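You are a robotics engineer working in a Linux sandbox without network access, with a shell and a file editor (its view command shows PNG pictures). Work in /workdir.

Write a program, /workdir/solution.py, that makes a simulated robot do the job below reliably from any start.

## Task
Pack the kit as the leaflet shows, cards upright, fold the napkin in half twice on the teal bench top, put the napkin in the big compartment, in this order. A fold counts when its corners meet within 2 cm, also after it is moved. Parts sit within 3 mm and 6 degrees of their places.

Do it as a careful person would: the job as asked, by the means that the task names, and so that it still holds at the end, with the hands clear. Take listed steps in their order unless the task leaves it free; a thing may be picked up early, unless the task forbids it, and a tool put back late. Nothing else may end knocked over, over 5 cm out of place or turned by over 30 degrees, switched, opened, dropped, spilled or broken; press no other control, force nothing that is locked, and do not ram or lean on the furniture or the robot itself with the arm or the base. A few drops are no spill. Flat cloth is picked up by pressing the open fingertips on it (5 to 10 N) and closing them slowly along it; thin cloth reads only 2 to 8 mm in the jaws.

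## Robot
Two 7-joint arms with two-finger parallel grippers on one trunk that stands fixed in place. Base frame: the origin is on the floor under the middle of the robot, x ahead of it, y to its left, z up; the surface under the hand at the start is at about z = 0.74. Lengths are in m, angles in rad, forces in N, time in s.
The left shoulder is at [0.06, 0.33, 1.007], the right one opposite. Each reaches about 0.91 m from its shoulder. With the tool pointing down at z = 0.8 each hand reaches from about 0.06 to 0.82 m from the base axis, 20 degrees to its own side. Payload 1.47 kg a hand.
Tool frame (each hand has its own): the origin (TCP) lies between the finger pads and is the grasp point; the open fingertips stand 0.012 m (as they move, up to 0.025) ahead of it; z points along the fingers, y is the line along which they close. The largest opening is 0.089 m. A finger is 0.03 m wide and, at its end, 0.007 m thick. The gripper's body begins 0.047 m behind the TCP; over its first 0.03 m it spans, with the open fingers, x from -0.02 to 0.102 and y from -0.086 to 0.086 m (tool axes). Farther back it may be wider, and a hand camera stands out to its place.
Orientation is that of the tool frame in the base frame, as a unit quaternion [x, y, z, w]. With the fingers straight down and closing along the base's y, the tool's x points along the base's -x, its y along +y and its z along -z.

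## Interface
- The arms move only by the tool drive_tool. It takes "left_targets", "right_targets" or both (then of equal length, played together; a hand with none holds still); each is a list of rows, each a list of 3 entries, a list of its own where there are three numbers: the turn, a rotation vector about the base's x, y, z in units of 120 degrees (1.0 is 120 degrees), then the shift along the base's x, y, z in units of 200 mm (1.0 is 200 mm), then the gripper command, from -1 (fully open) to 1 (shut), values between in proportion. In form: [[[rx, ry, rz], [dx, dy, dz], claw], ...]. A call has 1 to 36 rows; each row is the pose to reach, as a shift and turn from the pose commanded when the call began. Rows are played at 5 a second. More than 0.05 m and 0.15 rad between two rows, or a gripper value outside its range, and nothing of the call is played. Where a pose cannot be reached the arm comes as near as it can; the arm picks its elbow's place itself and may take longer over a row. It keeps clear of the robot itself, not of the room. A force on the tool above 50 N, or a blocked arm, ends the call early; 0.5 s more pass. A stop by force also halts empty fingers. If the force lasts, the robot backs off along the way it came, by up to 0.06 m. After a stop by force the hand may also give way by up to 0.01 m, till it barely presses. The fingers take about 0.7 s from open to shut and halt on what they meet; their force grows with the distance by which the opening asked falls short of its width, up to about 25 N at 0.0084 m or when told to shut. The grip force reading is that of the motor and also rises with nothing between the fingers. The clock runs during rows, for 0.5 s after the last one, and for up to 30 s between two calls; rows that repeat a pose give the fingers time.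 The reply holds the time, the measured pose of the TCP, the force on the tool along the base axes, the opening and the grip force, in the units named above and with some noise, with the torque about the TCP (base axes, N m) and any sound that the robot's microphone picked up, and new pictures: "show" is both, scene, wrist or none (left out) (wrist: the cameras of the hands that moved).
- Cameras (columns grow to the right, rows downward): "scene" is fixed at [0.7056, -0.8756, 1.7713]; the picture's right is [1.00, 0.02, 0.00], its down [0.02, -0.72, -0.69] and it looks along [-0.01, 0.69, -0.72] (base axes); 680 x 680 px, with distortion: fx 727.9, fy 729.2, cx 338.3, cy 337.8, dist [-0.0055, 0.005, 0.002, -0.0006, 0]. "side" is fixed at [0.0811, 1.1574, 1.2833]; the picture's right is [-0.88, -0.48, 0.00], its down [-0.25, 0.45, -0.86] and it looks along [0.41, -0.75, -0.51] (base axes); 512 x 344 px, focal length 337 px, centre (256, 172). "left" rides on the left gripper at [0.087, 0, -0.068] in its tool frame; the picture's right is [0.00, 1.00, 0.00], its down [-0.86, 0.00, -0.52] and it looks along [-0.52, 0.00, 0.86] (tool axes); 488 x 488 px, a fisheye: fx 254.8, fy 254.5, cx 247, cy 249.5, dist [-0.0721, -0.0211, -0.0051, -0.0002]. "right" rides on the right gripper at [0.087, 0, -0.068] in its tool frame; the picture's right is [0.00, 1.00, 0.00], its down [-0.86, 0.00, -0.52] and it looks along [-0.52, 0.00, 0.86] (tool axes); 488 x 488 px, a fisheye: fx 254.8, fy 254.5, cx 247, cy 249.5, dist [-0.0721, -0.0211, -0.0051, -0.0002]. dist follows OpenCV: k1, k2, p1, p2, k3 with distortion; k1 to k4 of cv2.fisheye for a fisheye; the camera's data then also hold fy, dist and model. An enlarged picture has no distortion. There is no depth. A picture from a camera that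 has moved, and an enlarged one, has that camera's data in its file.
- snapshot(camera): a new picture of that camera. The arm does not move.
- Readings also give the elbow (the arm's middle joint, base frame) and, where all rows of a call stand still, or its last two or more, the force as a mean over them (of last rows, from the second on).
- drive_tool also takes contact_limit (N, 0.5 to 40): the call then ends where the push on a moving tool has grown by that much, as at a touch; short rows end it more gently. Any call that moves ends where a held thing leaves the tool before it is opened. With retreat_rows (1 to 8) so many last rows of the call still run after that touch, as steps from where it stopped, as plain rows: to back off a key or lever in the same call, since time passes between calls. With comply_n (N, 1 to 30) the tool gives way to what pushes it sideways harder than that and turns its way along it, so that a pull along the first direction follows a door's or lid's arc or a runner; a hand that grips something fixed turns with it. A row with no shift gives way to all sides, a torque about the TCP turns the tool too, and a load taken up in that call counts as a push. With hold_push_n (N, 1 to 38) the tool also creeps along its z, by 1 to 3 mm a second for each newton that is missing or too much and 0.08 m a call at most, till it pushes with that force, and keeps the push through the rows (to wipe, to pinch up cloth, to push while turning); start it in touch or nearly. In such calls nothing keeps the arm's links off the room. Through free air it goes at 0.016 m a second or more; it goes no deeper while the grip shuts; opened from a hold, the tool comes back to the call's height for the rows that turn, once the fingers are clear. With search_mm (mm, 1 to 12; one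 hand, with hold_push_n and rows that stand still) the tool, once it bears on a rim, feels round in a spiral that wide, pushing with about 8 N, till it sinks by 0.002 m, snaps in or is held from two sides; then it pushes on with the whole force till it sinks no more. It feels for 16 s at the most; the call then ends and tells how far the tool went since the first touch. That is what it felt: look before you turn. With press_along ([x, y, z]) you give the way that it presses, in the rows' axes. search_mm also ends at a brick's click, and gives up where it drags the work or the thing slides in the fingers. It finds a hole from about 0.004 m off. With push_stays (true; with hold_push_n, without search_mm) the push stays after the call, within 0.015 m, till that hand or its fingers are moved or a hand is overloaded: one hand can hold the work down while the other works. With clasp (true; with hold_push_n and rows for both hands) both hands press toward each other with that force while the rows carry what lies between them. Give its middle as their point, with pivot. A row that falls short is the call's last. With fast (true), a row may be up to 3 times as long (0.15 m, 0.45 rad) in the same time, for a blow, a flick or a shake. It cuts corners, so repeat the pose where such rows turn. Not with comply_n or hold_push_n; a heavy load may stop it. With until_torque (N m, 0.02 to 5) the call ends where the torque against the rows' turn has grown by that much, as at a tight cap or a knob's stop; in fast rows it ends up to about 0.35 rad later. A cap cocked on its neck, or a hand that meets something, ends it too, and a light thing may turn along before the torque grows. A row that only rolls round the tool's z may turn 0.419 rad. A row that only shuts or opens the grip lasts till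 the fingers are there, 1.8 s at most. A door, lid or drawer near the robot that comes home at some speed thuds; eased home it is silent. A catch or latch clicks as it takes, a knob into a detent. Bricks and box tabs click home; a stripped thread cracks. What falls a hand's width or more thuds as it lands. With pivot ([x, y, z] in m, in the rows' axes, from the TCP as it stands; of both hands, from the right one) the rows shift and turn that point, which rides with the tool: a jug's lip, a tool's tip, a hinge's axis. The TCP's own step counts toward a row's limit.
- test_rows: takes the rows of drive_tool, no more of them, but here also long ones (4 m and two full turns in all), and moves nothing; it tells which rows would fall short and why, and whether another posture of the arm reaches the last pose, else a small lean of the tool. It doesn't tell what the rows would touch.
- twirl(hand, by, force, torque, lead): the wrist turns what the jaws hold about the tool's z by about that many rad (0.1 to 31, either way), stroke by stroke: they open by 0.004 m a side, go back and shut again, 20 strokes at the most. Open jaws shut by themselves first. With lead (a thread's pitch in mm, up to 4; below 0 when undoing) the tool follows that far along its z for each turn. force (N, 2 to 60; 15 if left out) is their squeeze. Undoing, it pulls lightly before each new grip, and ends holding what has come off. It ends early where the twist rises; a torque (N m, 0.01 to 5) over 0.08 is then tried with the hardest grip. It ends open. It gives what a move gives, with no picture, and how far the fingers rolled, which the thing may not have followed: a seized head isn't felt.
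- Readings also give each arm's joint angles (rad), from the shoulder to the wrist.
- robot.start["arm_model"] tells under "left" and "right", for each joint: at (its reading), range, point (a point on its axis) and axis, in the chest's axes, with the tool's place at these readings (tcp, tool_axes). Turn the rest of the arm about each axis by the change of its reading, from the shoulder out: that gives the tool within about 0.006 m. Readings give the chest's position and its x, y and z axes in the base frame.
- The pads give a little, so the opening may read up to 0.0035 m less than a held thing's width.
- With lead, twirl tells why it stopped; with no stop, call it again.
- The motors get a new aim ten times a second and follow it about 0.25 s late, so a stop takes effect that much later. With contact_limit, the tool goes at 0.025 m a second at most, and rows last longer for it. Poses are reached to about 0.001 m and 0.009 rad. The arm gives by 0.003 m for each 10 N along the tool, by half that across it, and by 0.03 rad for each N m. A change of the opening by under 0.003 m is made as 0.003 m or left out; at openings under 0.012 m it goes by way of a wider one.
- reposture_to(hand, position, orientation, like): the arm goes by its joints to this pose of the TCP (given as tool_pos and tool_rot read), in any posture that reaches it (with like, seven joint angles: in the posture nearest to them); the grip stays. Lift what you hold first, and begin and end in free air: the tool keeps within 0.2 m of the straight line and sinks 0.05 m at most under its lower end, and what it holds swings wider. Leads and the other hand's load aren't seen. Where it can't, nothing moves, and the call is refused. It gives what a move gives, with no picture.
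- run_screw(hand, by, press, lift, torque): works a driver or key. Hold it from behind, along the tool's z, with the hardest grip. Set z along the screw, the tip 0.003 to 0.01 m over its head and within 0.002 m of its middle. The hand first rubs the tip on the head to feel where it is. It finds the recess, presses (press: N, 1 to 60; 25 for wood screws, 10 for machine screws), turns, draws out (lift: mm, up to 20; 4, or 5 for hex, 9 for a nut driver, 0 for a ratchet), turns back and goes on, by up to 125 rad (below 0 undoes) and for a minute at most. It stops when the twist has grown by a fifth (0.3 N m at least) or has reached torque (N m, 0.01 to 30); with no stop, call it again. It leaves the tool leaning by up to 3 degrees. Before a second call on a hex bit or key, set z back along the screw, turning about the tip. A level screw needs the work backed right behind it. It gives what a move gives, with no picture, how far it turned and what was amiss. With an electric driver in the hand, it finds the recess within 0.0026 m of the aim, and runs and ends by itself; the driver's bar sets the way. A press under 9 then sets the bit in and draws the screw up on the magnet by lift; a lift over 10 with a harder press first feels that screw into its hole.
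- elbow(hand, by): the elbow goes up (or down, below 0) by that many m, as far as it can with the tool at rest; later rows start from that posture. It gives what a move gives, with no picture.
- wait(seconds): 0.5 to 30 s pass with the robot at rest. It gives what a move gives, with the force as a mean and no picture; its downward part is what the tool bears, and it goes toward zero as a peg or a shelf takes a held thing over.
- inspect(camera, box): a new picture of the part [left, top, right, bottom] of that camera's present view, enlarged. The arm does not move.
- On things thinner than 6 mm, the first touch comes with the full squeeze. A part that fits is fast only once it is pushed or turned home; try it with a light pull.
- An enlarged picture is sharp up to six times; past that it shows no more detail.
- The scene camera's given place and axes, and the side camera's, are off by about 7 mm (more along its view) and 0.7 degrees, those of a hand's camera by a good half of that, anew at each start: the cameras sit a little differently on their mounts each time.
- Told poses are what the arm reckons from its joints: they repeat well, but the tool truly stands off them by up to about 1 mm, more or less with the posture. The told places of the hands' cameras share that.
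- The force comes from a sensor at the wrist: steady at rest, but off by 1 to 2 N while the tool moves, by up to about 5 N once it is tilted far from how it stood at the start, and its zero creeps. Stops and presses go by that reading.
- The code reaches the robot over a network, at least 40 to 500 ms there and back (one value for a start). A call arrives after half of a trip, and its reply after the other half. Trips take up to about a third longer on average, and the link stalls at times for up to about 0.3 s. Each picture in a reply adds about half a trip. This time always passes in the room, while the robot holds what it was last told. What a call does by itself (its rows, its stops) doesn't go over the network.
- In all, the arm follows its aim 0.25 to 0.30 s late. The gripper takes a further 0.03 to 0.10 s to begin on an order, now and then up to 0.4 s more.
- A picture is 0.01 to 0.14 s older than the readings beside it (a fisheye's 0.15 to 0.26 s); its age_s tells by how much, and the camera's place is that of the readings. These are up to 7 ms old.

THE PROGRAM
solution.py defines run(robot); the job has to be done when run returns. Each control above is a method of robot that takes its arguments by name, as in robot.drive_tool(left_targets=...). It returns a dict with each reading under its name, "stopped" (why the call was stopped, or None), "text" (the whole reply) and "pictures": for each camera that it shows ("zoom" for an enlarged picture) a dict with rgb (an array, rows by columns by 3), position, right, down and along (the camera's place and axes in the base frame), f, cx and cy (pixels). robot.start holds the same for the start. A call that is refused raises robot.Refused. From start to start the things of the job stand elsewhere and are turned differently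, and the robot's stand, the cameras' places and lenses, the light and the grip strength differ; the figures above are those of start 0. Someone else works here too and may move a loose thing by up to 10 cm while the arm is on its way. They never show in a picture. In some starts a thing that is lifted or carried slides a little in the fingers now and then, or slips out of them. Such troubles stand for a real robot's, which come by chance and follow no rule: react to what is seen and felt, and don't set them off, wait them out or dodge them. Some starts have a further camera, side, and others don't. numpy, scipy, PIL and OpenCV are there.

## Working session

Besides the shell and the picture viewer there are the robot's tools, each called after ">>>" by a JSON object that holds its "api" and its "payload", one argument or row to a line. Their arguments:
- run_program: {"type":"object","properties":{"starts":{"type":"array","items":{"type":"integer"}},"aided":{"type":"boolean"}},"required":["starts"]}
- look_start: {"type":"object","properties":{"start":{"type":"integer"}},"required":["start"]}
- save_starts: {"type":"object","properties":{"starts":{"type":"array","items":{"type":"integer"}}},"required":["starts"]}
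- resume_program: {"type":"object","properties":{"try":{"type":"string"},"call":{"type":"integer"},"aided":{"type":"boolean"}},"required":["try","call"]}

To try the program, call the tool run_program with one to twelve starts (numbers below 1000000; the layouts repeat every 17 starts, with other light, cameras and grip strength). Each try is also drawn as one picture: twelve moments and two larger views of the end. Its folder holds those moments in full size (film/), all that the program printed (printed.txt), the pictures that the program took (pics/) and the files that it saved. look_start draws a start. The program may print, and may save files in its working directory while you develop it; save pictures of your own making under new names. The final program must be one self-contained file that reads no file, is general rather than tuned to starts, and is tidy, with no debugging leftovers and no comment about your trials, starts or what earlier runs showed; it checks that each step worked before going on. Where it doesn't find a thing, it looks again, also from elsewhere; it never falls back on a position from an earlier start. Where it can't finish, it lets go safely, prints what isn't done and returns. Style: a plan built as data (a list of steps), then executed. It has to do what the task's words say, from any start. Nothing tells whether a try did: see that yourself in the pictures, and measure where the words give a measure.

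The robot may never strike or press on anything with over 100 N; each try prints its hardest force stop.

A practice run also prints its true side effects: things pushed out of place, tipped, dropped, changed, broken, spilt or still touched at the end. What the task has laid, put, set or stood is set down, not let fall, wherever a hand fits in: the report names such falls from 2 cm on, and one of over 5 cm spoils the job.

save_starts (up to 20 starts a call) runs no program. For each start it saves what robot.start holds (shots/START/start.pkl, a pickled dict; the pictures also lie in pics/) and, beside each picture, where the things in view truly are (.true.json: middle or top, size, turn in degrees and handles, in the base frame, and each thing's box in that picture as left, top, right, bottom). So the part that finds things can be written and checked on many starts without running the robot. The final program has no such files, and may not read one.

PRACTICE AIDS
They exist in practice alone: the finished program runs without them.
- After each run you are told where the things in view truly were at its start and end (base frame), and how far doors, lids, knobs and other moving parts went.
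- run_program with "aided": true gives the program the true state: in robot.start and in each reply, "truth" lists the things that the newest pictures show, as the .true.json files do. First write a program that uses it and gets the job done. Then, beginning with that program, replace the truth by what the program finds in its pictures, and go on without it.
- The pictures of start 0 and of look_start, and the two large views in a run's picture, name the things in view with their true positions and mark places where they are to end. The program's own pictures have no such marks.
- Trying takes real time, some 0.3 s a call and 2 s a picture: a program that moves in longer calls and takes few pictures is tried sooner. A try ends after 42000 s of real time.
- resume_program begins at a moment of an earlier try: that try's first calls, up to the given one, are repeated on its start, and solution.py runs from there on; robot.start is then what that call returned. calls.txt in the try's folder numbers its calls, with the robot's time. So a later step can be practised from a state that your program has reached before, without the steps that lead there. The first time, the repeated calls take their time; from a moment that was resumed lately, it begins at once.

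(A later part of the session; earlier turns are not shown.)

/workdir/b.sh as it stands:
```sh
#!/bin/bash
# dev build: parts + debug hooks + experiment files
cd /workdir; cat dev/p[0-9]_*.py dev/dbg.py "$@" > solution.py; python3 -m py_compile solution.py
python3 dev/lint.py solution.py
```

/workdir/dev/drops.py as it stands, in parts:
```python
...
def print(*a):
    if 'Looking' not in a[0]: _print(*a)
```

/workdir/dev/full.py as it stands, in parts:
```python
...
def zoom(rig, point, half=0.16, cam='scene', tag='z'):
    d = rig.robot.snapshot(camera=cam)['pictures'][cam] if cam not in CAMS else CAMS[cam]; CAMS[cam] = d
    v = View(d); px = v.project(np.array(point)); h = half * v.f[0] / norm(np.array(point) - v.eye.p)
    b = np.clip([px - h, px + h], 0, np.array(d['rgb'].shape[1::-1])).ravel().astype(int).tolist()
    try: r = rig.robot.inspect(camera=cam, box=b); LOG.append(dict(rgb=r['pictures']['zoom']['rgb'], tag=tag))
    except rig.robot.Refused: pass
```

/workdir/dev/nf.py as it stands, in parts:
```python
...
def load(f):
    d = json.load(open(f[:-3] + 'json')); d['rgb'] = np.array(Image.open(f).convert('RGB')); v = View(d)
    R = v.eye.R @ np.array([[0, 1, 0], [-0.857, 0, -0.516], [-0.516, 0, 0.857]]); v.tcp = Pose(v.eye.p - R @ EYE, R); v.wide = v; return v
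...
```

```bash
cd /workdir && sed -n 760,792p solution.py; sed -n 855,972p solution.py; grep -n "def fingertip" -A6 solution.py; python3 - <<'E'
import glob,re,collections
import numpy as np
res=collections.defaultdict(list)
for f in sorted(glob.glob('runs/*/said.txt')):
    n=int(f.split('/')[1].split('_')[0])
    if n<60: continue
    name=None;low=''
    for l in open(f):
        for k in ('divider','gift card','price ticket'):
            if re.search(r'^\s*\d+\s+'+k+' ',l): name=k
        if ' lower ' in l: low=l.strip()
        m=re.search(r' tap (True|False) (-?[\d.]+)',l)
        if m and m[1]=='True': res[name].append((float(m[2]),f.split('/')[1],low))
for k,v in res.items():
    e=np.array([x[0] for x in v]); print(k,len(e),np.percentile(e,[0,2,10,50,90,98,100]).round(1))
    for x in v:
        if x[0]>2.2 or x[0]<-1.5: print('   ',x)
E
```

```text
class Part:
    """A part of the kit. Its frame starts under its foot, and seat is that frame's place in the box.

    Each of its aspects is a way to rest: its pose over the ground, and the patches (height, colour, size)
    that it then shows from above. Its skin has rows of a point, its normal and the number of its colour.
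    The fingers reach down to one of the heights in depths, each with its cost. It sinks by socket into its
    seat, the last of that by drop on its own where the fingers cannot follow. Once it has fallen, absent lists
    the places where a close look did not find it.
    """

    def __init__(self, name, seat, socket, depths, patches, drop=0.0):
        self.name, self.seat, self.socket, self.depths, self.drop = name, seat, socket, depths, drop
        self.aspects = [(Pose(self.rest * UP), patches)]
        self.pose, self.packed, self.absent = None, False, []

    @property
    def fallen(self):
        return Pose([0, -self.height / 2, self.cloud[:, 1].max()], turn([-np.pi / 2, 0, 0]))

    def middle(self, pose=None):
        return (pose or self.pose)(self.height / 2 * UP)

    def grips(self):
        """The ways to hold it from its top: (the tool's pose in its frame, the width held, how awkward that is)."""
        for depth, shallow in self.depths.items():
            for yaw, width, awkward in self.holds(depth):
                for tilt in rad(np.arange(0 if self.pose.stands else -55, 56, 5)):
                    corner = tool(0 * UP, 0, abs(tilt))([-0.015, 0, 0.023])
                    pose = upright(depth * UP, yaw) @ tool([-np.sign(tilt) * max(corner[0], 0), 0, -corner[2]], 0, tilt)
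                    yield pose, width, awkward + shallow + ((abs(tilt) - rad(22)) / rad(20)) ** 2


class Round(Part):
        for k, z in enumerate(levels):
            circle = ring(z * UP, self.radius(z), count=40)
            sight = eye.p - circle[:, :3]
            low, high = ((sight * circle[:, 6:9]).sum(1) > slope * sight[:, 2] for slope in (below[k], above[k]))
            rows.append(circle[low | high if k >= len(self.z) else (low != high) & (below[k] > above[k])])
        for k, slope in enumerate(slopes):
            share = (self.r[k] + slope * (eye.p[2] - self.z[k])) / (norm(eye.p[:2]) + 1e-9)
            for side in (-1, 1) if abs(share) < 0.9 else ():
                out = heading(bearing(eye.p) + side * np.arccos(share))
                rows.append(edge(*[self.r[j] * out + self.z[j] * UP for j in (k, k + 1)], out, step=0.0025))
        rows = np.vstack(rows)
        rays = rows[:, None, :3] + unit(eye.p - rows[:, None, :3]) * np.arange(0.002, 0.11, 0.003)[:, None]
        return rows[(norm(rays[..., :2], axis=-1) > self.radius(rays[..., 2]) - 0.0003).all(1) & (rows[:, 2] >= sunk)]


class Flat(Part):
    """A card or board that stands in a rack, with its x along its length."""

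    rest, turns = 0.004, (0.0, np.pi)

    def __init__(self, name, place, size, mouth, colour, depths, patches):
        super().__init__(name, upright(place, np.pi / 2), mouth - place[2], depths, patches)
        self.length, self.thickness, self.height = np.array(size) * MM
        self.girth, self.colours = self.height, [colour]
        self.on_end = Pose([self.height / 2, 0, self.length / 2], turn([0, -np.pi / 2, 0]))
        self.sole = np.array([[-0.5, 0, 0], [0.5, 0, 0]]) * self.length
        self.cloud = np.array([[x, y * self.thickness / 2, z] for y in (-1, 1)
                               for x in np.linspace(-0.5, 0.5, size[0] // 6) * self.length
                               for z in np.linspace(0, self.height, 5)])
        self.rack = self.cloud[::5] * [1 + 0.014 / self.length, 0.032 / self.thickness, 0] + (RACK - self.rest) * UP
        shares = np.linspace(-0.44, 0.44, 6)
        self.skin = np.array([[*((np.add(share, 0.5 * UP)) * size * MM), *np.trunc(2 * np.array(share)), 0]
                              for side in (-0.5, 0.5) for one in shares
                              for share in [(side, 0, one), (one, 0, side)] + [(one, side, other) for other in shares]])

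    def holds(self, _):
        by_faces = [(yaw, self.thickness, 0) for yaw in (0, np.pi)]
        return by_faces + [(yaw, self.length, 1) for yaw in (-np.pi / 2, np.pi / 2) if self.length < 0.07]

    def low_grips(self):
        """The ways to hold it by two edges as it lies, with the fingertips about level with its lower face."""
        spans = (0, self.height, self.length), (np.pi / 2, self.length, self.height)
        for (yaw, width, other), face, end in product([span for span in spans if span[1] < 0.07], (-1, 1), (0, np.pi)):
            lying = Pose(self.height / 2 * UP, turn([face * np.pi / 2, 0, 0])) @ upright(0 * UP, yaw + end)
            for share, tilt in product((0, -0.17, 0.17, -0.3, 0.3), rad([15, 22, 30, -15, -22, -30])):
                for beyond, shallow in ((0.003, 0), (-0.0003, 2), (-0.002, 5)):
                    pose = lying @ tips_at([share * other, 0, -self.thickness / 2 - beyond], 0, tilt, width)
                    yield pose, width, 10 * abs(share) + (tilt / rad(12)) ** 2 + shallow

    def spins(self, pose):
        """The pose turned in its plane in each way that keeps its outline."""
        middle, steps = Pose(self.height / 2 * UP), 4 if self.length < 0.07 else 2
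        return [pose @ middle.nudged([0, 0, 0, 0, 2 * np.pi * k / steps, 0]) @ middle.inv() for k in range(steps)]

    def as_before(self, pose):
        return min((spun @ upright(0 * UP, yaw) for spun in self.spins(pose) for yaw in self.turns),
                   key=lambda pose: pose.gap(self.pose)[1])

    def right_way_up(self, views, pose):
        """The pose spun so that a card's foot is its blank edge, and a board's the lower or farther one."""
        def busy(pose):
            return sample(tones(view)[..., 2], view.project(pose(margin))).std(1).mean()

        view = max(views, key=lambda view: abs(unit(view.eye.p - pose.p) @ pose.R[:, 1]))
        margin = np.array([[[x * self.length, 0, z] for x in np.linspace(-0.3, 0.3, 60)] for z in (0.008, 0.01, 0.012)])
        return min(self.spins(pose), key=busy if self.length < 0.1 else lambda pose: pose.R[:, 2] @ [0.3, 0, -1])

    def outline(self, eye, sunk=0.0):
        """The edges between the faces that are seen from this place and those that are not."""
        half = np.array([self.length, self.thickness, self.height - sunk]) / 2
        middle, rows = (sunk + half[2]) * UP, []
        for axes in (np.roll(np.eye(3), k, 0) for k in range(3)):
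            for one, other in (axes[1:] * [[a], [b]] for a in (-1, 1) for b in (-1, 1)):
                centre = middle + half * (one + other)
                if ((eye.p - centre) @ one > 0) != ((eye.p - centre) @ other > 0):
                    reach = half * axes[0] - 0.0005 * axes[0]
                    rows.append(edge(centre - reach, centre + reach, unit(one + other),
                                     step=np.clip(norm(reach) / 15, 0.0003, 0.004)))
        return np.vstack(rows)


def kit():
    """The parts in the leaflet's order."""
    def jar(name, hole, cap, spice):
        return Round(name, hole, [(15, 0), (15, 48), (13, 53), (14.4, 54.5), (14.4, 65), (13.6, 66)], [29, 39.6],
                     [(29, spice), (40, LABEL), (54, spice), (66, cap)], {0.033: 0, 0.042: 1}, [(0.065, cap, [0.029])])

    return [
        Flat('divider', (GUIDE_LINE, 0, FLOOR), (218, 6, 46), RIM, FOREST, {0.02: 0},
             [(height, FOREST, [0.218, 0.008]) for height in (0.03, 0.046)]),
        Round('garlic bulb', 0, [(15, 0), (18, 5.5), (19.3, 9), (19.5, 19.5), (17, 27.5), (10, 36), (4, 42), (3, 52)],
              [], [(52, IVORY)], {0.011: 0, 0.016: 4}, [(0.022, IVORY, [0.037])], drop=0.0105),
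        Round('salt pot', 1, [(20, 0), (20, 56.5), (19, 58)], [25, 41.8, 50],
              [(25, BLUE), (42, LABEL), (50, BLUE), (58, PAPER)], {0.026: 0, 0.034: 1}, [(0.057, WHITE, [0.04])]),
        Round('vinegar bottle', 2, [(18, 0), (18, 66), (14, 77), (8.2, 85), (7.7, 96), (9, 97), (9, 107)], [29, 55],
              [(29, MALT), (55, LABEL), (96, MALT), (107, GOLD)], {0.088: 0},
              [(0.105, GOLD, [0.018]), (0.072, AMBER, [0.034])]),
        Round('tamper', 3, [(16.5, 0), (16.5, 31.5), (9, 42), (8.4, 69), (11, 83), (6, 90)], [],
              [(90, WOOD)], {0.062: 0}, [(0.084, WOOD, [0.021]), (0.025, WOOD, [0.033])]),
        jar('dill jar', 4, GREEN, DILL),
        jar('mustard jar', 5, YELLOW, MUSTARD),
        jar('chilli jar', 6, RED, CHILLI),
        jar('peppercorn jar', 7, BLACK, PEPPER),
        Flat('gift card', (SLOT_LINE, SLOTS[0][0], 0.004), (90, 3, 58), RACK, PAPER, {0.035: 0},
             [(height, PAPER, [0.09, 0.006]) for height in (0.03, 0.055)]),
        Flat('price ticket', (SLOT_LINE, SLOTS[1][0], 0.004), (48, 4, 50), RACK, SLATE, {0.0345: 0},
             [(0.015, WALNUT, [0.06, 0.032]), (0.048, BLACK, [0.048, 0.006])])]


# ---------------------------------------------------------------- finding the parts

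def hidden_from(view, place, others):
    """The pixels where the hand or a part that is nearer than this place may be in the way."""
    nearer = [other for other in others if norm(other.pose.p - view.eye.p) < norm(place - view.eye.p)]
    return cover(view, [other.pose(other.cloud) for other in nearer], gripper_mask(view))


def locate(part, views, pose, reaches, others=(), sunk=None, lean=0.0):
472:def fingertip(width):
473-    """How far the fingertips stand ahead of the TCP."""
474-    return np.sqrt(0.055 ** 2 - (width / 2 - 0.01) ** 2) - 0.031
475-
476-
477-def tips_at(point, yaw, tilt, width):
478-    """The tool pose that has the fingertips just on this point."""
divider 84 [-0.   0.4  0.7  1.1  1.6 19.9 27.5]
    (3.62, '066_start36', '21  lower 3 [29.5,21.2,12.5,1.1] [1.0,-0.7]')
    (3.52, '091_start36', '21  lower 0 [1.6,1.7] [-0.5,-0.2]')
    (17.5, '105_start12', '')
    (24.58, '105_start12', '60  lower 0 [0.9] [0.3,0.3]')
    (27.47, '105_start9', '43  lower 0 [29.0,24.7,18.6,12.3,0.3] [0.2,1.1]')
    (2.61, '124_start175', '21  lower 0 [28.1,22.0,12.8,0.2] [-0.5,0.5]')
gift card 61 [0.4 0.5 0.7 1.  1.4 2.3 9.1]
    (2.33, '091_start36', '64  lower 0 [0.6] [-0.4,-0.5]')
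    (9.12, '104_start10', '110  lower 0 [1.8,1.4] [0.2,-0.2]')
price ticket 56 [0.6 0.7 0.9 1.2 1.5 2.  2.5]
    (2.5, '089_start83', '68  lower 3 [-1.3] [0.4,-0.3]')
```

```bash
cd /workdir && ls runs/129_start175/pics runs/130_start175/pics | head -20; python3 - <<'E'
import cv2,numpy as np,glob,json
a='runs/123_start175/pics/474_zoom'
c=[f[:-4] for f in glob.glob('runs/129_start175/pics/*zoom.png')]
fs=[a]+c[-1:]+['runs/123_start175/pics/464_zoom']
for f in fs: print(f,json.load(open(f+'.json'))['position'])
cv2.imwrite('/tmp/m3.png',np.hstack([cv2.resize(cv2.convertScaleAbs(cv2.imread(f+'.png'),alpha=1.8),(480,480)) for f in fs]))
E
cat runs/129_start175/calls.txt | tail -3
```

```text
runs/129_start175/pics:
478_zoom.json
478_zoom.png
runs/123_start175/pics/474_zoom [0.4697, -0.1015, 0.8929]
runs/129_start175/pics/478_zoom [0.4701, -0.1013, 0.91]
runs/123_start175/pics/464_zoom [0.4729, -0.105, 0.9728]
423 753.4 s drive_tool
424 754.8 s drive_tool
425 755.1 s inspectls: cannot access 'runs/130_start175/pics': No such file or directory
```

View /tmp/m3.png

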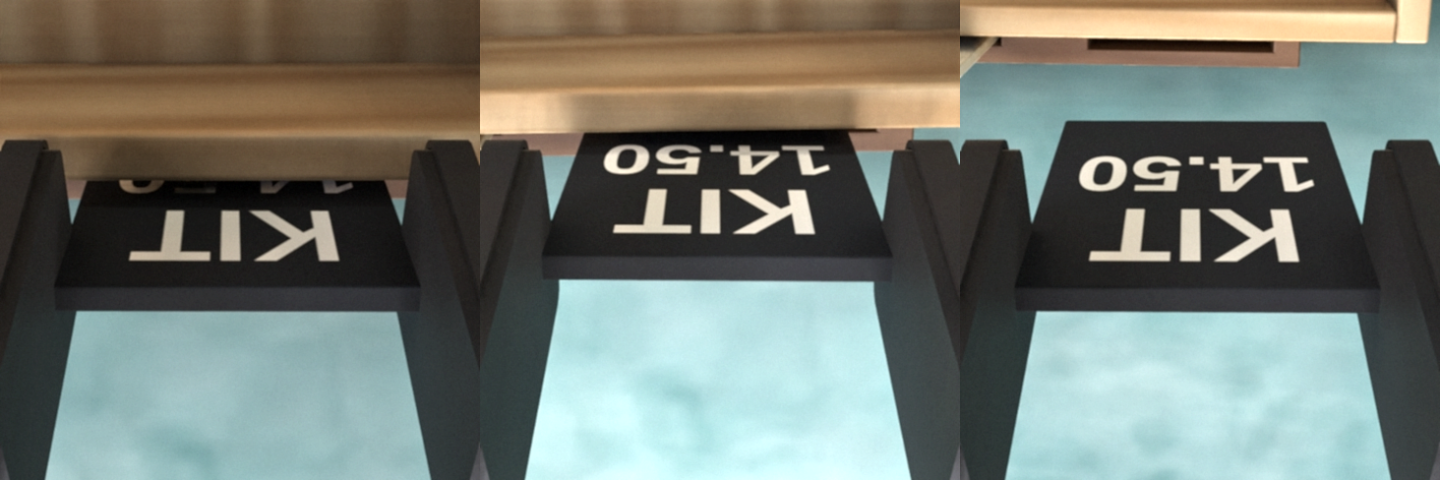

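```bash
cd /workdir && mkdir -p bak/d124 && cp dev/p[0-9]_*.py bak/d124/ && cp bak/d121/p8_fold.py bak/d121/p9_job.py dev/ && ./f.sh && cmp solution.py bak/final_122.py && echo same-as-final && ./b.sh dev/pk.py dev/full.py dev/fast.py; grep -n "STOP" -B12 -A6 dev/*.py | grep -v res.py | cut -c1-190 | head -60; cat dev/fast.py | head -30
```

```text
unused: []
long lines: []
same-as-final
dev/blk.py-1-import sys, re
dev/blk.py-2-n = int(sys.argv[3]) if len(sys.argv) > 3 else 16
dev/blk.py-3-for blk in open(f'/workdir/runs/{sys.argv[1]}/said.txt').read().split('== ')[1:]:
dev/blk.py-4-    if sys.argv[2] in blk.split('\n')[0]:
dev/blk.py:5:        L = [re.sub(r' +', ' ', re.sub(r'stopped in row \d+ \(\w+ hand\): the force on the tool changed.*?(?= \d\.\d+$)', 'TOUCH', l)) for l in blk.split('\n') if not ('STOP' in
dev/blk.py-6-        print('\n'.join(l[:150] for l in L[:n]))
--
dev/pk.py-16-def aftermath(pk):
dev/pk.py-17-    rig = pk.rig; rig.note(rig.robot.wait(seconds=2))
dev/pk.py-18-    for h in rig.hands: h.look()
dev/pk.py-19-    r = rig.note(rig.robot.snapshot(camera='scene')); LOG.append(dict(rgb=r['pictures']['scene']['rgb'], tag='scene'))
dev/pk.py-20-_note = Rig.note
dev/pk.py-21-def note(self, reply):
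dev/pk.py-22-    import sys
dev/pk.py-23-    f = max(norm(reply.get(h + '_contact_force', [0])) for h in HANDS)
dev/pk.py-24-    s = reply.get('stopped')
dev/pk.py-25-    if f > 22 or s and 'touch' not in s[:60] and 'contact' not in s[:80]:
dev/pk.py-26-        fr, names = sys._getframe(1), []
dev/pk.py-27-        while fr and len(names) < 6: names.append(fr.f_code.co_name); fr = fr.f_back
dev/pk.py:28:        say('  STOP', round(f), str(s)[:110], '<'.join(names))
dev/pk.py-29-    return _note(self, reply)
dev/pk.py-30-Rig.note = note
dev/pk.py-31-def describe(s):
dev/pk.py-32-    j = s.hand.arm.posture(s.tool); R = s.tool.R
dev/pk.py-33-    return f'{s.hand.name[0]} w{s.width*1000:.0f}+{(s.opening-s.width)*1000:.0f} sw{np.degrees(s.hand.arm.swing(s.tool)):.0f} t{np.degrees(np.arcsin(R[2,0])):.0f} r{np.degrees(n
--
dev/seq.py-1-import sys, re
dev/seq.py-2-def short(l):
dev/seq.py-3-    l = re.sub(r' +', ' ', l.strip()); n, _, l = l.partition(' ')
dev/seq.py:4:    if 'STOP' in l and 'changed by' in l or 'UNWIND' in l or l.startswith(('survey', 'held', 'box ', 'DROP')): return None
dev/seq.py-5-    if l.startswith('pre'): m = re.search(r'(\[.*\]) (\S+) (\S+)$', l); return f"@{n} pre{'!' if 'None' not in l else ''} {float(m[2]):.0f}d {m[3]}"
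dev/seq.py-6-    if l.startswith('true-'): m = re.search(r'(\[.*\]) tilt (\d+)', l); return f"e{[round(v) for v in eval(m[1])]}t{m[2]}".replace(' ', '')
dev/seq.py-7-    if ' | ' in l: m = re.search(r'(\d+)\.\d+ (\w w\d+)\S+ (sw\S+ t\S+ r\S+).*\| \w \S+ (sw\S+ t\S+).* (\S+)$', l); return f"\n  P{m[1]} {m[2]} {m[3]}>{m[4]} {m[5]}:"
dev/seq.py-8-    if l.startswith('grip'): return 'grip ' + ' '.join(l.split()[-2:])
dev/seq.py-9-    if l.startswith('TRUE'): m = re.search(r'(\[.*?\]) tilt (\d+) err (\[.*\])', l); return m and sys.argv[2] in l and f"TRUE{[round(v) for v in eval(m[1])]}t{m[2]}e{max(map(abs
dev/seq.py-10-    if l.startswith('lower'): return 'lower' + str([round(v) for v in eval(l.split()[2])]).replace(' ', '')
SHOTS = ()
```

>>> {"api": "run_program", "payload": {
  "starts": [175,158,141],
  "aided": true
}}

```text
start 175: the program ran to its end; ended at 1066 s after 584 calls; force stops 0; side effects: none; picture: runs/131_start175/film.png
truly, at the start (base frame, m): gift box middle [0.574, -0.039, 0.758], turned -84.0 degrees; dill seed jar middle [0.405, -0.261, 0.773], turned 38.0 degrees; mustard seed jar middle [0.468, -0.295, 0.773], turned 16.0 degrees; chilli flake jar middle [0.883, -0.318, 0.773], turned -31.0 degrees; peppercorn jar middle [0.678, -0.428, 0.773], turned 133.0 degrees; garlic bulb middle [0.609, -0.289, 0.766], turned -140.0 degrees; salt pot middle [0.714, -0.364, 0.769], turned -67.0 degrees; vinegar bottle middle [0.514, -0.371, 0.793], turned 132.0 degrees; wooden tamper middle [0.534, -0.297, 0.785], turned -97.0 degrees; box divider middle [0.569, -0.213, 0.767], turned 2.0 degrees; gift card middle [0.739, -0.208, 0.773], turned 2.0 degrees; kit price ticket middle [0.818, -0.291, 0.769], turned -69.0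 degrees; napkin middle [0.607, 0.343, 0.742], its own corners [[0.428, 0.467, 0.741], [0.483, 0.167, 0.741], [0.787, 0.216, 0.741], [0.729, 0.525, 0.741]], 92% lying open; teal bench top top [0.613, 0.09, 0.74], turned -90.0 degrees; big compartment top [0.518, -0.044, 0.746], turned -84.0 degrees; divider rack middle [0.624, -0.212, 0.748], turned 2.0 degrees
truly, at the end (base frame, m): gift box middle [0.574, -0.039, 0.758], turned -84.0 degrees; dill seed jar middle [0.654, 0.049, 0.779], turned 74.0 degrees; mustard seed jar middle [0.659, -0.004, 0.779], turned 32.0 degrees; chilli flake jar middle [0.665, -0.057, 0.779], turned 34.0 degrees; peppercorn jar middle [0.67, -0.11, 0.779], turned 159.0 degrees; garlic bulb middle [0.71, 0.055, 0.772], turned -149.0 degrees; salt pot middle [0.715, 0.003, 0.775], turned -51.0 degrees; vinegar bottle middle [0.72, -0.05, 0.799], turned 168.0 degrees; wooden tamper middle [0.725, -0.103, 0.791], turned -51.0 degrees; box divider middle [0.629, -0.032, 0.769], turned 96.0 degrees; gift card middle [0.398, -0.019, 0.773], turned 96.0 degrees; kit price ticket middle [0.407, -0.114, 0.769], turned -84.0 degrees; napkin middle [0.506, -0.043, 0.751], its own corners [[0.427, 0.029, 0.747], [0.435, 0.025, 0.75], [0.434, 0.027, 0.749], [0.426, 0.03, 0.748]], 24% lying open; teal bench top top [0.613, 0.09, 0.74], turned -90.0 degrees; big compartment top [0.518, -0.044, 0.746], turned -84.0 degrees; cup tread middle [0.488, -0.81, 0.746], turned -90.0 degrees

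start 158: the program ran to its end; ended at 3277 s after 2042 calls; force stops 0; side effects: none; picture: runs/131_start158/film.png
truly, at the start (base frame, m): gift box middle [0.574, -0.039, 0.758], turned -84.0 degrees; dill seed jar middle [0.405, -0.261, 0.773], turned 38.0 degrees; mustard seed jar middle [0.468, -0.295, 0.773], turned 16.0 degrees; chilli flake jar middle [0.883, -0.318, 0.773], turned -31.0 degrees; peppercorn jar middle [0.678, -0.428, 0.773], turned 133.0 degrees; garlic bulb middle [0.609, -0.289, 0.766], turned -140.0 degrees; salt pot middle [0.714, -0.364, 0.769], turned -67.0 degrees; vinegar bottle middle [0.514, -0.371, 0.793], turned 132.0 degrees; wooden tamper middle [0.534, -0.297, 0.785], turned -97.0 degrees; box divider middle [0.569, -0.213, 0.767], turned 2.0 degrees; gift card middle [0.739, -0.208, 0.773], turned 2.0 degrees; kit price ticket middle [0.818, -0.291, 0.769], turned -69.0 degrees; napkin middle [0.607, 0.343, 0.742], its own corners [[0.428, 0.467, 0.741], [0.483, 0.167, 0.741], [0.787, 0.216, 0.741], [0.729, 0.525, 0.741]], 92% lying open; teal bench top top [0.613, 0.09, 0.74], turned -90.0 degrees; big compartment top [0.518, -0.044, 0.746], turned -84.0 degrees; cup tread middle [0.488, -0.81, 0.746], turned -90.0 degrees
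truly, at the end (base frame, m): gift box middle [0.574, -0.038, 0.758], turned -84.0 degrees; dill seed jar middle [0.441, -0.192, 0.755], turned 106.0 degrees; mustard seed jar middle [0.468, -0.295, 0.773], turned 16.0 degrees; chilli flake jar middle [0.883, -0.318, 0.773], turned -31.0 degrees; peppercorn jar middle [0.678, -0.428, 0.773], turned 133.0 degrees; garlic bulb middle [0.709, 0.055, 0.772], turned -153.0 degrees; salt pot middle [0.714, 0.003, 0.775], turned -51.0 degrees; vinegar bottle middle [0.72, -0.05, 0.799], turned 168.0 degrees; wooden tamper middle [0.726, -0.102, 0.791], turned -51.0 degrees; box divider middle [0.629, -0.032, 0.769], turned 96.0 degrees; gift card middle [0.739, -0.21, 0.773], turned 2.0 degrees; kit price ticket middle [0.818, -0.291, 0.769], turned -69.0 degrees; napkin middle [0.515, -0.039, 0.751], its own corners [[0.438, 0.031, 0.747], [0.448, 0.035, 0.749], [0.438, 0.033, 0.749], [0.438, 0.029, 0.747]], 23% lying open; teal bench top top [0.613, 0.09, 0.74], turned -90.0 degrees; big compartment top [0.518, -0.044, 0.746], turned -84.0 degrees; cup tread middle [0.488, -0.81, 0.746], turned -90.0 degrees
Looking again: the dill jar slipped out of the fingers.
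TROUBLE pack the dill jar the dill jar cannot be packed

start 141: the program ran to its end; ended at 1172 s after 634 calls; force stops 0; side effects: none; picture: runs/131_start141/film.png
truly, at the start (base frame, m): gift box middle [0.574, -0.039, 0.758], turned -84.0 degrees; dill seed jar middle [0.405, -0.261, 0.773], turned 38.0 degrees; mustard seed jar middle [0.468, -0.295, 0.773], turned 16.0 degrees; chilli flake jar middle [0.883, -0.318, 0.773], turned -31.0 degrees; peppercorn jar middle [0.678, -0.428, 0.773], turned 133.0 degrees; garlic bulb middle [0.609, -0.289, 0.766], turned -140.0 degrees; salt pot middle [0.714, -0.364, 0.769], turned -67.0 degrees; vinegar bottle middle [0.514, -0.371, 0.793], turned 132.0 degrees; wooden tamper middle [0.534, -0.297, 0.785], turned -97.0 degrees; box divider middle [0.569, -0.213, 0.767], turned 2.0 degrees; gift card middle [0.739, -0.208, 0.773], turned 2.0 degrees; kit price ticket middle [0.818, -0.291, 0.769], turned -69.0 degrees; napkin middle [0.607, 0.343, 0.742], its own corners [[0.428, 0.467, 0.741], [0.483, 0.167, 0.741], [0.787, 0.216, 0.741], [0.729, 0.525, 0.741]], 92% lying open; teal bench top top [0.613, 0.09, 0.74], turned -90.0 degrees; big compartment top [0.518, -0.044, 0.746], turned -84.0 degrees; cup tread middle [0.488, -0.81, 0.746], turned -90.0 degrees
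truly, at the end (base frame, m): gift box middle [0.575, -0.038, 0.758], turned -84.0 degrees; dill seed jar middle [0.655, 0.051, 0.779], turned 75.0 degrees; mustard seed jar middle [0.661, -0.002, 0.779], turned 33.0 degrees; chilli flake jar middle [0.665, -0.055, 0.779], turned 35.0 degrees; peppercorn jar middle [0.672, -0.107, 0.779], turned 159.0 degrees; garlic bulb middle [0.709, 0.057, 0.772], turned -154.0 degrees; salt pot middle [0.715, 0.004, 0.775], turned -51.0 degrees; vinegar bottle middle [0.721, -0.05, 0.799], turned 158.0 degrees; wooden tamper middle [0.727, -0.101, 0.791], turned -51.0 degrees; box divider middle [0.629, -0.032, 0.769], turned 96.0 degrees; gift card middle [0.399, -0.019, 0.773], turned 96.0 degrees; kit price ticket middle [0.407, -0.113, 0.769], turned -84.0 degrees; napkin middle [0.504, -0.043, 0.754], its own corners [[0.434, 0.027, 0.747], [0.424, 0.023, 0.749], [0.433, 0.034, 0.749], [0.433, 0.026, 0.747]], 22% lying open; teal bench top top [0.613, 0.09, 0.74], turned -90.0 degrees; big compartment top [0.519, -0.044, 0.746], turned -84.0 degrees; cup tread middle [0.488, -0.81, 0.746], turned -90.0 degrees
```

```bash
cd /workdir && cp bak/final_122.py solution.py; for d in $(ls -d runs/131_*); do echo $d; grep STOP $d/said.txt | awk '$3>10 || !/changed by as much/' | cut -c1-220 | head -12; done
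```

```text
runs/131_start141
runs/131_start158
 43   STOP 1 stopped in row 6 (left hand): the held thing left the tool; the commanded pose is now the measured one play<play<move<travel<carry<insert
runs/131_start175
```

```bash
cd /workdir && awk '/left the tool/{f=1} f' runs/131_start158/said.txt | sed 's/  */ /g; s/stopped in row \([0-9]*\) (\([a-z]*\) hand): the force on the tool changed by as much as was asked.\{0,110\}got/TOUCH\1/; s/: the force on the tool changed by as much as was asked; the commanded pose now li\?//' | cut -c1-170 | head -70
```

```text
 43 STOP 1 stopped in row 6 (left hand): the held thing left the tool; the commanded pose is now the measured one play<play<move<travel<carry<insert
 51 survey [] ['dill jar']
 51 dill jar 22.46 r w66+8 sw85 t14 r1 j143,27,27,-114 | r w66+4 sw-26 t-10 r-0 j101,3,54,22 -0.06
 54 pre None [-0.0,0.3,0.5] 0.99 1.47
 54 true-placed [0.5,0.1,-0.3] tilt 90
 54 STOP 1 stopped in row 4 (right hand) play<play<move<take<advance<attempt
 54 NO GRIP TOUCH4 0.07
 62 survey [] ['dill jar']
 62 dill jar 22.31 r w66+8 sw86 t24 r1 j140,40,34,-129 | r w66+4 sw-26 t-10 r-0 j101,3,54,22 -0.06
 65 pre None [0.0,0.5,0.6] 0.60 1.49
 65 true-placed [0.5,-0.2,-0.3] tilt 90
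 65 STOP 2 stopped in row 4 (right hand) play<play<move<take<advance<attempt
 65 NO GRIP TOUCH4 0.07
 67 UNWIND right True [-67.0,-17.0,74.0,122.0,20.0,41.0,-3.0] [9.0,-4.0,2.0,122.0,-6.0,39.0,15.0]
 73 survey [] ['dill jar']
 73 dill jar 22.40 r w66+8 sw86 t24 r1 j140,39,34,-129 | r w66+4 sw-26 t-10 r-0 j101,3,54,22 -0.06
 76 pre None [0.3,0.6,0.8] 0.63 1.38
 76 true-placed [0.6,0.2,-0.2] tilt 90
 76 STOP 1 stopped in row 4 (right hand) play<play<move<take<advance<attempt
 76 NO GRIP TOUCH4 0.07
 84 survey [] ['dill jar']
 84 dill jar 22.08 r w66+8 sw86 t24 r1 j140,39,34,-129 | r w66+4 sw-26 t-10 r-0 j101,3,54,22 -0.06
 87 pre None [0.4,1.0,0.7] 1.05 1.48
 87 true-placed [0.5,-0.0,-0.4] tilt 90
 87 STOP 1 stopped in row 4 (right hand) play<play<move<take<advance<attempt
 87 NO GRIP TOUCH4 0.07
 89 UNWIND right True [-59.0,-12.0,67.0,123.0,11.0,39.0,3.0] [7.0,-4.0,4.0,122.0,-6.0,39.0,15.0]
 95 survey [] ['dill jar']
 95 dill jar 22.39 r w66+8 sw86 t14 r1 j142,27,28,-114 | r w66+4 sw-26 t-10 r-0 j101,3,54,22 -0.06
 98 pre None [-0.1,0.6,0.4] 0.96 1.44
 98 true-placed [0.3,0.2,-0.3] tilt 90
 98 STOP 1 stopped in row 4 (right hand) play<play<move<take<advance<attempt
 98 NO GRIP TOUCH4 0.07
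106 survey [] ['dill jar']
106 dill jar 22.50 r w66+8 sw86 t14 r1 j142,26,28,-113 | r w66+4 sw-26 t-10 r-0 j101,3,54,22 -0.06
109 pre None [-0.2,1.0,0.4] 1.41 1.47
109 true-placed [0.4,0.0,-0.4] tilt 90
109 STOP 2 stopped in row 4 (right hand) play<play<move<take<advance<attempt
109 NO GRIP TOUCH4 0.07
115 UNWIND right True [-36.0,-13.0,65.0,120.0,12.0,51.0,3.0] [32.0,-5.0,2.0,120.0,-4.0,50.0,16.0]
117 survey [] ['dill jar']
117 dill jar 22.00 r w66+8 sw86 t24 r1 j140,40,34,-129 | r w66+4 sw-26 t-10 r-0 j101,3,54,22 -0.06
120 pre None [0.7,0.9,0.9] 0.78 1.47
120 true-placed [0.6,0.4,-0.4] tilt 90
120 STOP 1 stopped in row 4 (right hand) play<play<move<take<advance<attempt
120 NO GRIP TOUCH4 0.07
128 survey [] ['dill jar']
128 dill jar 22.42 r w66+8 sw86 t24 r1 j140,40,34,-129 | r w66+4 sw-26 t-10 r-0 j101,3,54,22 -0.06
131 pre None [0.1,0.8,0.5] 0.87 1.49
131 true-placed [0.5,-0.1,-0.4] tilt 90
131 STOP 1 stopped in row 4 (right hand) play<play<move<take<advance<attempt
131 NO GRIP TOUCH4 0.07
133 UNWIND right True [-48.0,-8.0,57.0,122.0,4.0,39.0,8.0] [8.0,-4.0,3.0,123.0,-7.0,39.0,15.0]
139 survey [] ['dill jar']
139 dill jar 22.96 r w66+8 sw85 t14 r3 j144,29,25,-115 | r w66+4 sw-26 t-10 r-0 j101,3,54,22 -0.06
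142 pre None [-0.2,-1.2,0.7] 1.79 1.49
142 true-placed [0.4,-0.1,-0.3] tilt 90
142 STOP 1 stopped in row 4 (right hand) play<play<move<take<advance<attempt
142 NO GRIP TOUCH4 0.07
150 survey [] ['dill jar']
150 dill jar 22.68 r w66+8 sw86 t14 r3 j144,30,25,-116 | r w66+4 sw-26 t-10 r-0 j101,3,54,22 -0.06
153 pre None [-0.0,-2.0,0.8] 2.23 1.38
153 true-placed [0.4,-0.2,-0.2] tilt 90
153 STOP 2 stopped in row 4 (right hand) play<play<move<take<advance<attempt
153 NO GRIP TOUCH4 0.07
155 UNWIND right True [-46.0,-7.0,55.0,122.0,3.0,39.0,8.0] [8.0,-4.0,3.0,123.0,-6.0,39.0,15.0]
161 survey [] ['dill jar']
161 dill jar 22.33 r w66+8 sw86 t14 r1 j143,27,28,-114 | r w66+4 sw-26 t-10 r-0 j101,3,54,22 -0.06
164 pre None [-0.1,0.6,0.4] 0.89 1.44
164 true-placed [0.2,-0.3,-0.3] tilt 90
```

```bash
cd /workdir && sed -n 972,1230p bak/final_122.py
```

```text
def locate(part, views, pose, reaches, others=(), sunk=None, lean=0.0):
    """Lays the part's outline onto the pictures; gives its pose and the share that was met."""
    sunk = sunk or (RACK - part.rest if part.rest and pose.stands else 0.0)
    terms = [(view, hidden_from(view, pose.p, others), lambda eye: part.outline(eye, sunk),
              lambda x, view=view: pose.nudged(x).inv() @ view.eye) for view in views]
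    spread = [0.01, 0.01, 0, lean, 0] if pose.stands else [0.005, 0.005, 0.005, 0.12, 0.12]
    x, met, count = fit(terms, np.array([*spread, 0.1 * bool(part.rest)]) + 1e-6, reaches)
    return pose.nudged(x), met * (count > 12)


def locate_near(part, views, pose, reaches, others=(), lean=0.0):
    """The same, tried again from starts that are turned and shifted, and end for end if a container lies."""
    results = []
    for start in [pose] if pose.stands or part.rest else [pose, pose.nudged([0, 0, part.height, 0, np.pi, 0])]:
        best = locate(part, views, start, reaches, others, lean=lean)
        for axis, step in ([(5, 0.1)] * bool(part.rest) + [(1, 0.004)] if pose.stands else [(2, 0.003)]) + [(0, 0.005)]:
            middle = best[0]
            for k in (-1, 1, -2, 2, -3, 3):
                if best[1] < (0.8 if pose.stands and not part.rest else 0.98):
                    found = locate(part, views, middle.nudged(k * step * np.eye(6)[axis]), reaches, others, lean=lean)
                    best = found if found[1] > best[1] + 0.02 else best
        results.append(best)
    return max(results, key=lambda found: found[1])


def colouring(part, views, poses, others=(), sunk=0.0):
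    """From 0 to 1 for each pose, how well the pictures show the part's colours there, and other ones round it."""
    skin, sums = part.skin[part.skin[:, 2] >= sunk], 0
    points, normals = np.array([(pose(skin[:, :3]), skin[:, 3:6] @ pose.R.T) for pose in poses]).swapaxes(0, 1)
    colours = np.array(part.colours)[skin[:, 6].astype(int)]
    for view in views:
        hidden, facing = hidden_from(view, poses[0].p, others), (unit(view.eye.p - points) * normals).sum(-1)
        on, off = view.project([points, points + 0.005 * normals])
        own, beyond, within = sample(tones(view), np.array([on, off, 1.8 * on - 0.8 * off]))
        seen, free = (view.inside(pixels) & (sample(hidden, pixels) == 0) for pixels in (on, off))
        alike = 0.7 * np.exp(-(((beyond - within) / [0.08, 0.08, 0.3]) ** 2).sum(-1)) + 0.3 * likeness(beyond, colours)
        front, rim = np.maximum(facing - 0.2, 0), free & (abs(facing) < 0.35)
        sums += np.sum([front * seen * likeness(own, colours), front * (3 * seen + 1) / 4, rim * (1 - alike), rim], -1)
    return sums[0] / (sums[1] + 1) * sums[2] / (sums[3] + 1)


def grope(part, views, middle, others, seed=0):
    """The pose about this middle, in whatever attitude, at which the part's colours are met best."""
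    random = np.random.default_rng(seed)
    middles, turns = random.normal(middle, 0.01, (400, 3)), Rotation.from_quat(random.normal(size=(400, 4)))
    for scale in np.geomspace(1, 0.15, 9):
        poses = [Pose(p - part.height / 2 * R[:, 2], R) for p, R in zip(middles, turns.as_matrix())]
        buried = np.maximum(0, [BENCH - pose(part.cloud)[:, 2].min() for pose in poses])
        best = np.tile(np.argsort(20 * buried - colouring(part, views, poses, others))[:12], 10)
        steps = random.normal(0, scale, (120, 6)) * (np.arange(120) >= 12)[:, None]
        middles, turns = middles[best] + 0.005 * steps[:, :3], Rotation.from_rotvec(0.25 * steps[:, 3:]) * turns[best]
    return poses[best[0]]


def levelled(part, pose, room, within=None):
    """The pose made upright, or a card's flat, and set on the ground, if it nearly is so."""
    middle = part.middle(pose)
    axis = pose.R[:, 2] if pose.stands or not part.rest else pose.R[:, 1] * np.sign(pose.R[2, 1])
    lies_flat = part.rest and not pose.stands and axis[2] > np.cos(within or 0.011 / part.length)
    if pose.stands or lies_flat:
        pose = Pose(middle, turn(np.cross(axis, UP))) @ (pose + -middle)
    above = pose(part.cloud)[:, 2].min() - room.ground(middle) - part.rest * pose.stands
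    return pose + -above * UP * (-0.005 < above < (0.005 if lies_flat else 0.002))


def rate(part, views, pose, others, sunk=None):
    """Fits the part from a rough pose; gives how well its outline and colours are met, from 0 to 2, and its pose."""
    pose, met = locate(part, views, pose, (0.003, 0.002, 0.001) if sunk else (0.005, 0.003, 0.002), others, sunk)
    return met + colouring(part, views, [pose], others, sunk or RACK * bool(part.rest and pose.stands))[0], pose


def make_out(part, views, others, room):
    """The score and pose of a fallen part in close views; in doubt it lies flat, or as it was thought to."""
    starts = [locate_near(part, views, part.pose, (0.004, 0.003, 0.002), others)[0]]
    starts += [grope(part, views, part.middle(), others, seed) for seed in range(4)]
    starts += [levelled(part, start, room, 0.5) for start in starts if part.rest]
    scores, poses = zip(*[rate(part, views, start, others) for start in starts])
    best = np.argmax(scores + 0.1 * np.eye(len(scores))[0] + [0.15 * (abs(pose.R[2, 1]) > 0.995) for pose in poses])
    pose = part.as_before(poses[best])
    if part.rest and abs(pose.R[2, 1]) > 0.5:
        pose = part.right_way_up(views, pose)
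    return scores[best], levelled(part, locate(part, views, pose, (0.002, 0.001, 0.0007), others)[0], room)


def spot_parts(parts, views, room, lost):
    """Finds the unpacked parts by colour and outline, and gives those not found.

    Once a part has been lost, the others may have been knocked over, and it may itself rest in any attitude;
    but a card does not roll, so it is not sought behind the box or far to its right.
    """
    def nearest(place):
        return sorted(views, key=lambda view: norm(view.eye.p - place))[:4]

    chart = Chart(views, (0.2, room.box.p[1] - 0.56), (1.02, room.box.p[1] + 0.15))
    missing, packed = ([part for part in parts if part.packed == state] for state in (False, True))
    ground, starts = room.ground(chart.grid), [(part, part.pose) for part in missing if part.pose]
    for part in missing:
        starts += [(part, spot.at_height(room.ground(spot.p)) @ rest)
                   for rest, patches in part.aspects[:2 if lost else 1]
                   for spot, colour in chart.guesses(patches, 3, ground < BENCH + 0.01) if colour > 0.1]
    for height, brighter in ((0.008, 0), (0.03, 0), (0.025, 0.45)) if lost else ():
        patch = height, np.add(lost.colours[0], [[0, 0], [0, 0], [brighter, 0]]), [lost.girth]
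        x, y, _ = np.moveaxis(room.box.inv()(chart.grid), -1, 0)
        near = ((x < 0.18) | (y < -0.11)) & (y > -0.43) | (not lost.rest)
        starts += [(lost, grope(lost, nearest(spot.p), spot.p + height * UP, packed))
                   for spot, colour in chart.guesses([patch], 7, near) if colour > 0.05]
    guesses, taken = [(*rate(part, nearest(pose.p), pose, packed), part) for part, pose in starts], list(packed)
    for score, pose, part in sorted(guesses, key=lambda guess: -guess[0]):
        ruled_out = part.absent + [other.middle() for other in taken]
        if part in missing and score > 0.7 and all(norm(part.middle(pose) - place) > 0.025 for place in ruled_out):
            pose = part.as_before(pose) if part.pose else pose
            part.pose = levelled(part, locate_near(part, nearest(pose.p), pose, (0.004, 0.003, 0.002), packed)[0], room)
            missing.remove(part)
            taken.append(part)
    return missing


# ---------------------------------------------------------------- choosing a grasp

def box_cloud():
    """Points on the box's ledge, walls and guide posts."""
    lines = [edge([-0.18, -0.088, LEDGE], [-0.18, 0.088, LEDGE], UP)[:, :3]]
    for x0, x1, y, z in ((-0.166, 0.18, 0.118, RIM), (-0.1578, 0.1722, 0.11, RIM), (-0.1578, 0.1722, 0.11, 0.028)):
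        loop = np.array([[x0, -y, z], [x1, -y, z], [x1, y, z], [x0, y, z]])
        lines += [edge(a, b, UP)[:, :3] for a, b in zip(loop, np.roll(loop, 1, 0))]
    return np.vstack(lines + [corners([0.047, -0.1045, RIM], [0.064, 0.1045, RIM])])


BOX_CLOUD = box_cloud()
# Halves of the gripper's tapering body, of the block on its back and of its camera, each from corner to corner.
HAND_LUMPS = MM * np.array([[[-23, 0, -77], [23, 50, -47]], [[-31, 0, -110], [31, 56, -77]],
                            [[-40, 0, -300], [40, 60, -110]], [[-56, 0, -132], [0, 16, -85]],
                            [[0, 0, -125], [108, 18, -50]]])


class Room:
    """What a hand has to keep clear of: the bench, the box and points on the things about."""

    def __init__(self, box, points):
        self.box, self.points = box, points

    def near(self, pose):
        return Room(self.box, self.points[norm(self.points - pose.p, axis=1) < 0.33])

    def ground(self, points):
        """The height of the bench, the box's floor or its tray under each point."""
        x, y, _ = np.moveaxis(self.box.inv()(points), -1, 0)
        return BENCH + ((abs(x - 0.007) < 0.17) & (abs(y) < 0.115)) * np.where(x > GUIDE_LINE + 0.003, TRAY, FLOOR)

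    def gaps(self, pose, width, opening):
        """How far a hand is from the things and from the ground, while its fingers move between two widths."""
        inner, outer, tip = width / 2, opening / 2, max(fingertip(width), fingertip(opening))
        low, high = np.array([[[-0.015, inner, tip - 0.04], [0.015, outer + 0.007, tip]],
                              [[-0.009, inner, tip - 0.05], [0.009, outer + 0.015, tip - 0.01]],
                              [[-0.018, inner, -0.06], [0.018, outer + 0.04, tip - 0.037]],
                              [[-0.007, 0, -0.095], [0.007, outer + 0.045, -0.06]], *HAND_LUMPS]).transpose(1, 0, 2)
        local = pose.inv()(self.points)[:, None]
        local[..., 1] = abs(local[..., 1])
        hull = pose(np.where(corners([0, 0, 0], [1, 1, 1])[:, None],
                             high, low * [1, 0, 1] - high * [0, 1, 0]).reshape(-1, 3))
        return (norm(np.maximum(0, np.maximum(low - local, local - high)), axis=-1).min(initial=1.0),
                (hull[:, 2] - self.ground(hull)).min())


class Stance:
    """One way for a hand to stand at a part, with its cost and the way back out that keeps the fingers off it."""

    def __init__(self, hand, pose, grip, width, play, room):
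        self.hand, self.pose, self.tool, self.width, self.room = hand, pose, pose @ grip, width, room
        self.opening = max(width + 2 * play, 0.013)
        self.back, self.cost = unit(UP - self.tool.R[2, 1] * self.tool.R[:, 1]), np.inf
        swing, spare = hand.arm.swing(self.tool), hand.arm.spare(self.tool)
        if abs(swing) < rad(115) and spare > 0.005 and self.tool.R[2, 2] < -0.25 and self.opening < OPEN:
            gap, above = room.gaps(self.tool, width, self.opening)
            play = min(play, 0.004)
            if gap > 0.4 * play and above > 0:
                self.cost = ((swing / rad(50)) ** 2 + 10 * self.tool.R[2, 1] ** 2
                             + 8 * max(0, 1 - gap / (2 * play)) ** 2 + 4 * max(0, 1 - spare / 0.03) ** 2)

    @cached_property
    def strain(self):
        """The further cost of a posture with the wrist nearly straight, twisted, or folded close to the trunk."""
        joints = self.hand.arm.posture(self.tool)
        if joints is None or self.tool([0, 0, -0.25])[0] < 0.2:
            return np.inf
        wrist = self.hand.arm.forward(joints)[1][5]
        if norm(self.room.points - wrist, axis=1).min(initial=wrist[2] - BENCH) < 0.065:
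            return np.inf
        if norm(wrist - self.hand.rig.other(self.hand).arm.shoulder) < 0.25:
            return np.inf
        return 30 * max(0, 0.3 - joints[5]) + 20 * max(0, abs(joints[4]) - 1.3) + 8 * max(0, joints[3] - 2.3)


def stances(hand, part, pose, grip, width, play, room):
    """The cheapest stances that hold the part at this pose with this grip, turned in any way that its shape allows."""
    every = [Stance(hand, pose @ upright(0 * UP, yaw), grip, width, play, room) for yaw in part.turns]
    return sorted((stance for stance in every if stance.cost < np.inf), key=lambda stance: stance.cost)[:8]


def choose(hands, part, grips, goal, room, skew):
    """The best pair of stances, with one grip, to take the part where it is and to set it at the goal; and their cost.

    A lying part may be taken askew, from a wider opening: the closing fingers turn it about its middle.
    """
    middle = part.pose(part.height / 2 * UP)
    start = upright(middle, skew) @ (part.pose + -middle)
    options, here, there = [], room.near(start), room.near(goal)
    for hand, (grip, width, awkward) in product(hands, grips):
        takes = stances(hand, part, start, grip, width, 0.004 + 0.03 * abs(skew), here)
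        sets = stances(hand, part, goal, grip, width, 0.0018, there) if takes else []
        options += [(awkward + take.cost + put.cost + (hand.side > 0), take, put) for take in takes for put in sets]
    best = None, None, np.inf
    for cost, take, put in sorted(options, key=lambda option: option[0]):
        if cost < best[2] and cost + take.strain < best[2] and cost + take.strain + put.strain < best[2]:
            best = take, put, cost + take.strain + put.strain
    return best


def slides(part, room):
    """The shifts by which the part can slide without running into anything, those that give it most room first."""
    points, things, options = part.pose(part.cloud), cKDTree(room.points[:, :2]), []
    offsets = room.near(part.pose).points - points[:, None]
    offsets = offsets[offsets[..., 2] > 0.003]
    for way in map(heading, room.box.yaw + rad(np.arange(0, 360, 15))):
        ahead = offsets[abs(offsets @ np.cross(UP, way)) < 0.001] @ way
        for length in np.arange(0.02, ahead[ahead > 0.003].min(initial=0.35), 0.02):
            clear = things.query((points + length * way)[:, :2])[0].min()
            remote = norm((part.middle() + length * way)[:2] - [0.55, room.box.p[1] - 0.15])
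            options.append((0.015 * length + 0.15 * max(remote - 0.22, 0) - min(clear, 0.03), length * way))
    return [shift for _, shift in sorted(options, key=lambda option: option[0])]


def choose_slide(hands, part, room):
    """The stance that has both fingertips on top of the part, and the shift by which they slide it clear."""
    points, width = part.pose(part.cloud), 0.4 * part.girth
    top = (points if part.rest else points[points[:, 2] > points[:, 2].max() - 0.002]).mean(0)
    for shift in slides(part, room)[:30]:
        best, least = None, np.inf
        for hand, angle in product(hands, rad(np.arange(0, 360, 30))):
            press = tips_at(top, bearing(part.pose.R[:, 2]) + angle, 0, width)
            press = hand.arm.eased(hand.arm.eased(press + shift) + -shift)
            path = [Stance(hand, Pose(share * shift), press, width, 0.002, room) for share in np.linspace(0, 1, 6)]
            cost = max(stance.cost for stance in path) + 10 * abs(np.sin(angle))
            if cost < least and cost + path[0].strain + path[-1].strain < least:
                best, least = path[0], cost + path[0].strain + path[-1].strain
        if best:
            return best, shift
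    raise Trouble(f'no hand can take the {part.name} to its seat')


# ---------------------------------------------------------------- packing

# Where the camera stands to look over the parts: x, y from the box, yaw and tilt in degrees.
SURVEYS = (((0.36, -0.27, 0, 10), (0.52, -0.36, 0, 17), (0.64, -0.2, 0, 23), (0.79, -0.3, 0, 31)),
           ((0.72, -0.42, -20, 25), (0.84, -0.1, 20, 35), (0.55, 0.0, 20, 15), (0.33, -0.42, -30, 8)))


class Hold:
    """A part in the fingers, with its pose in the tool frame.
```

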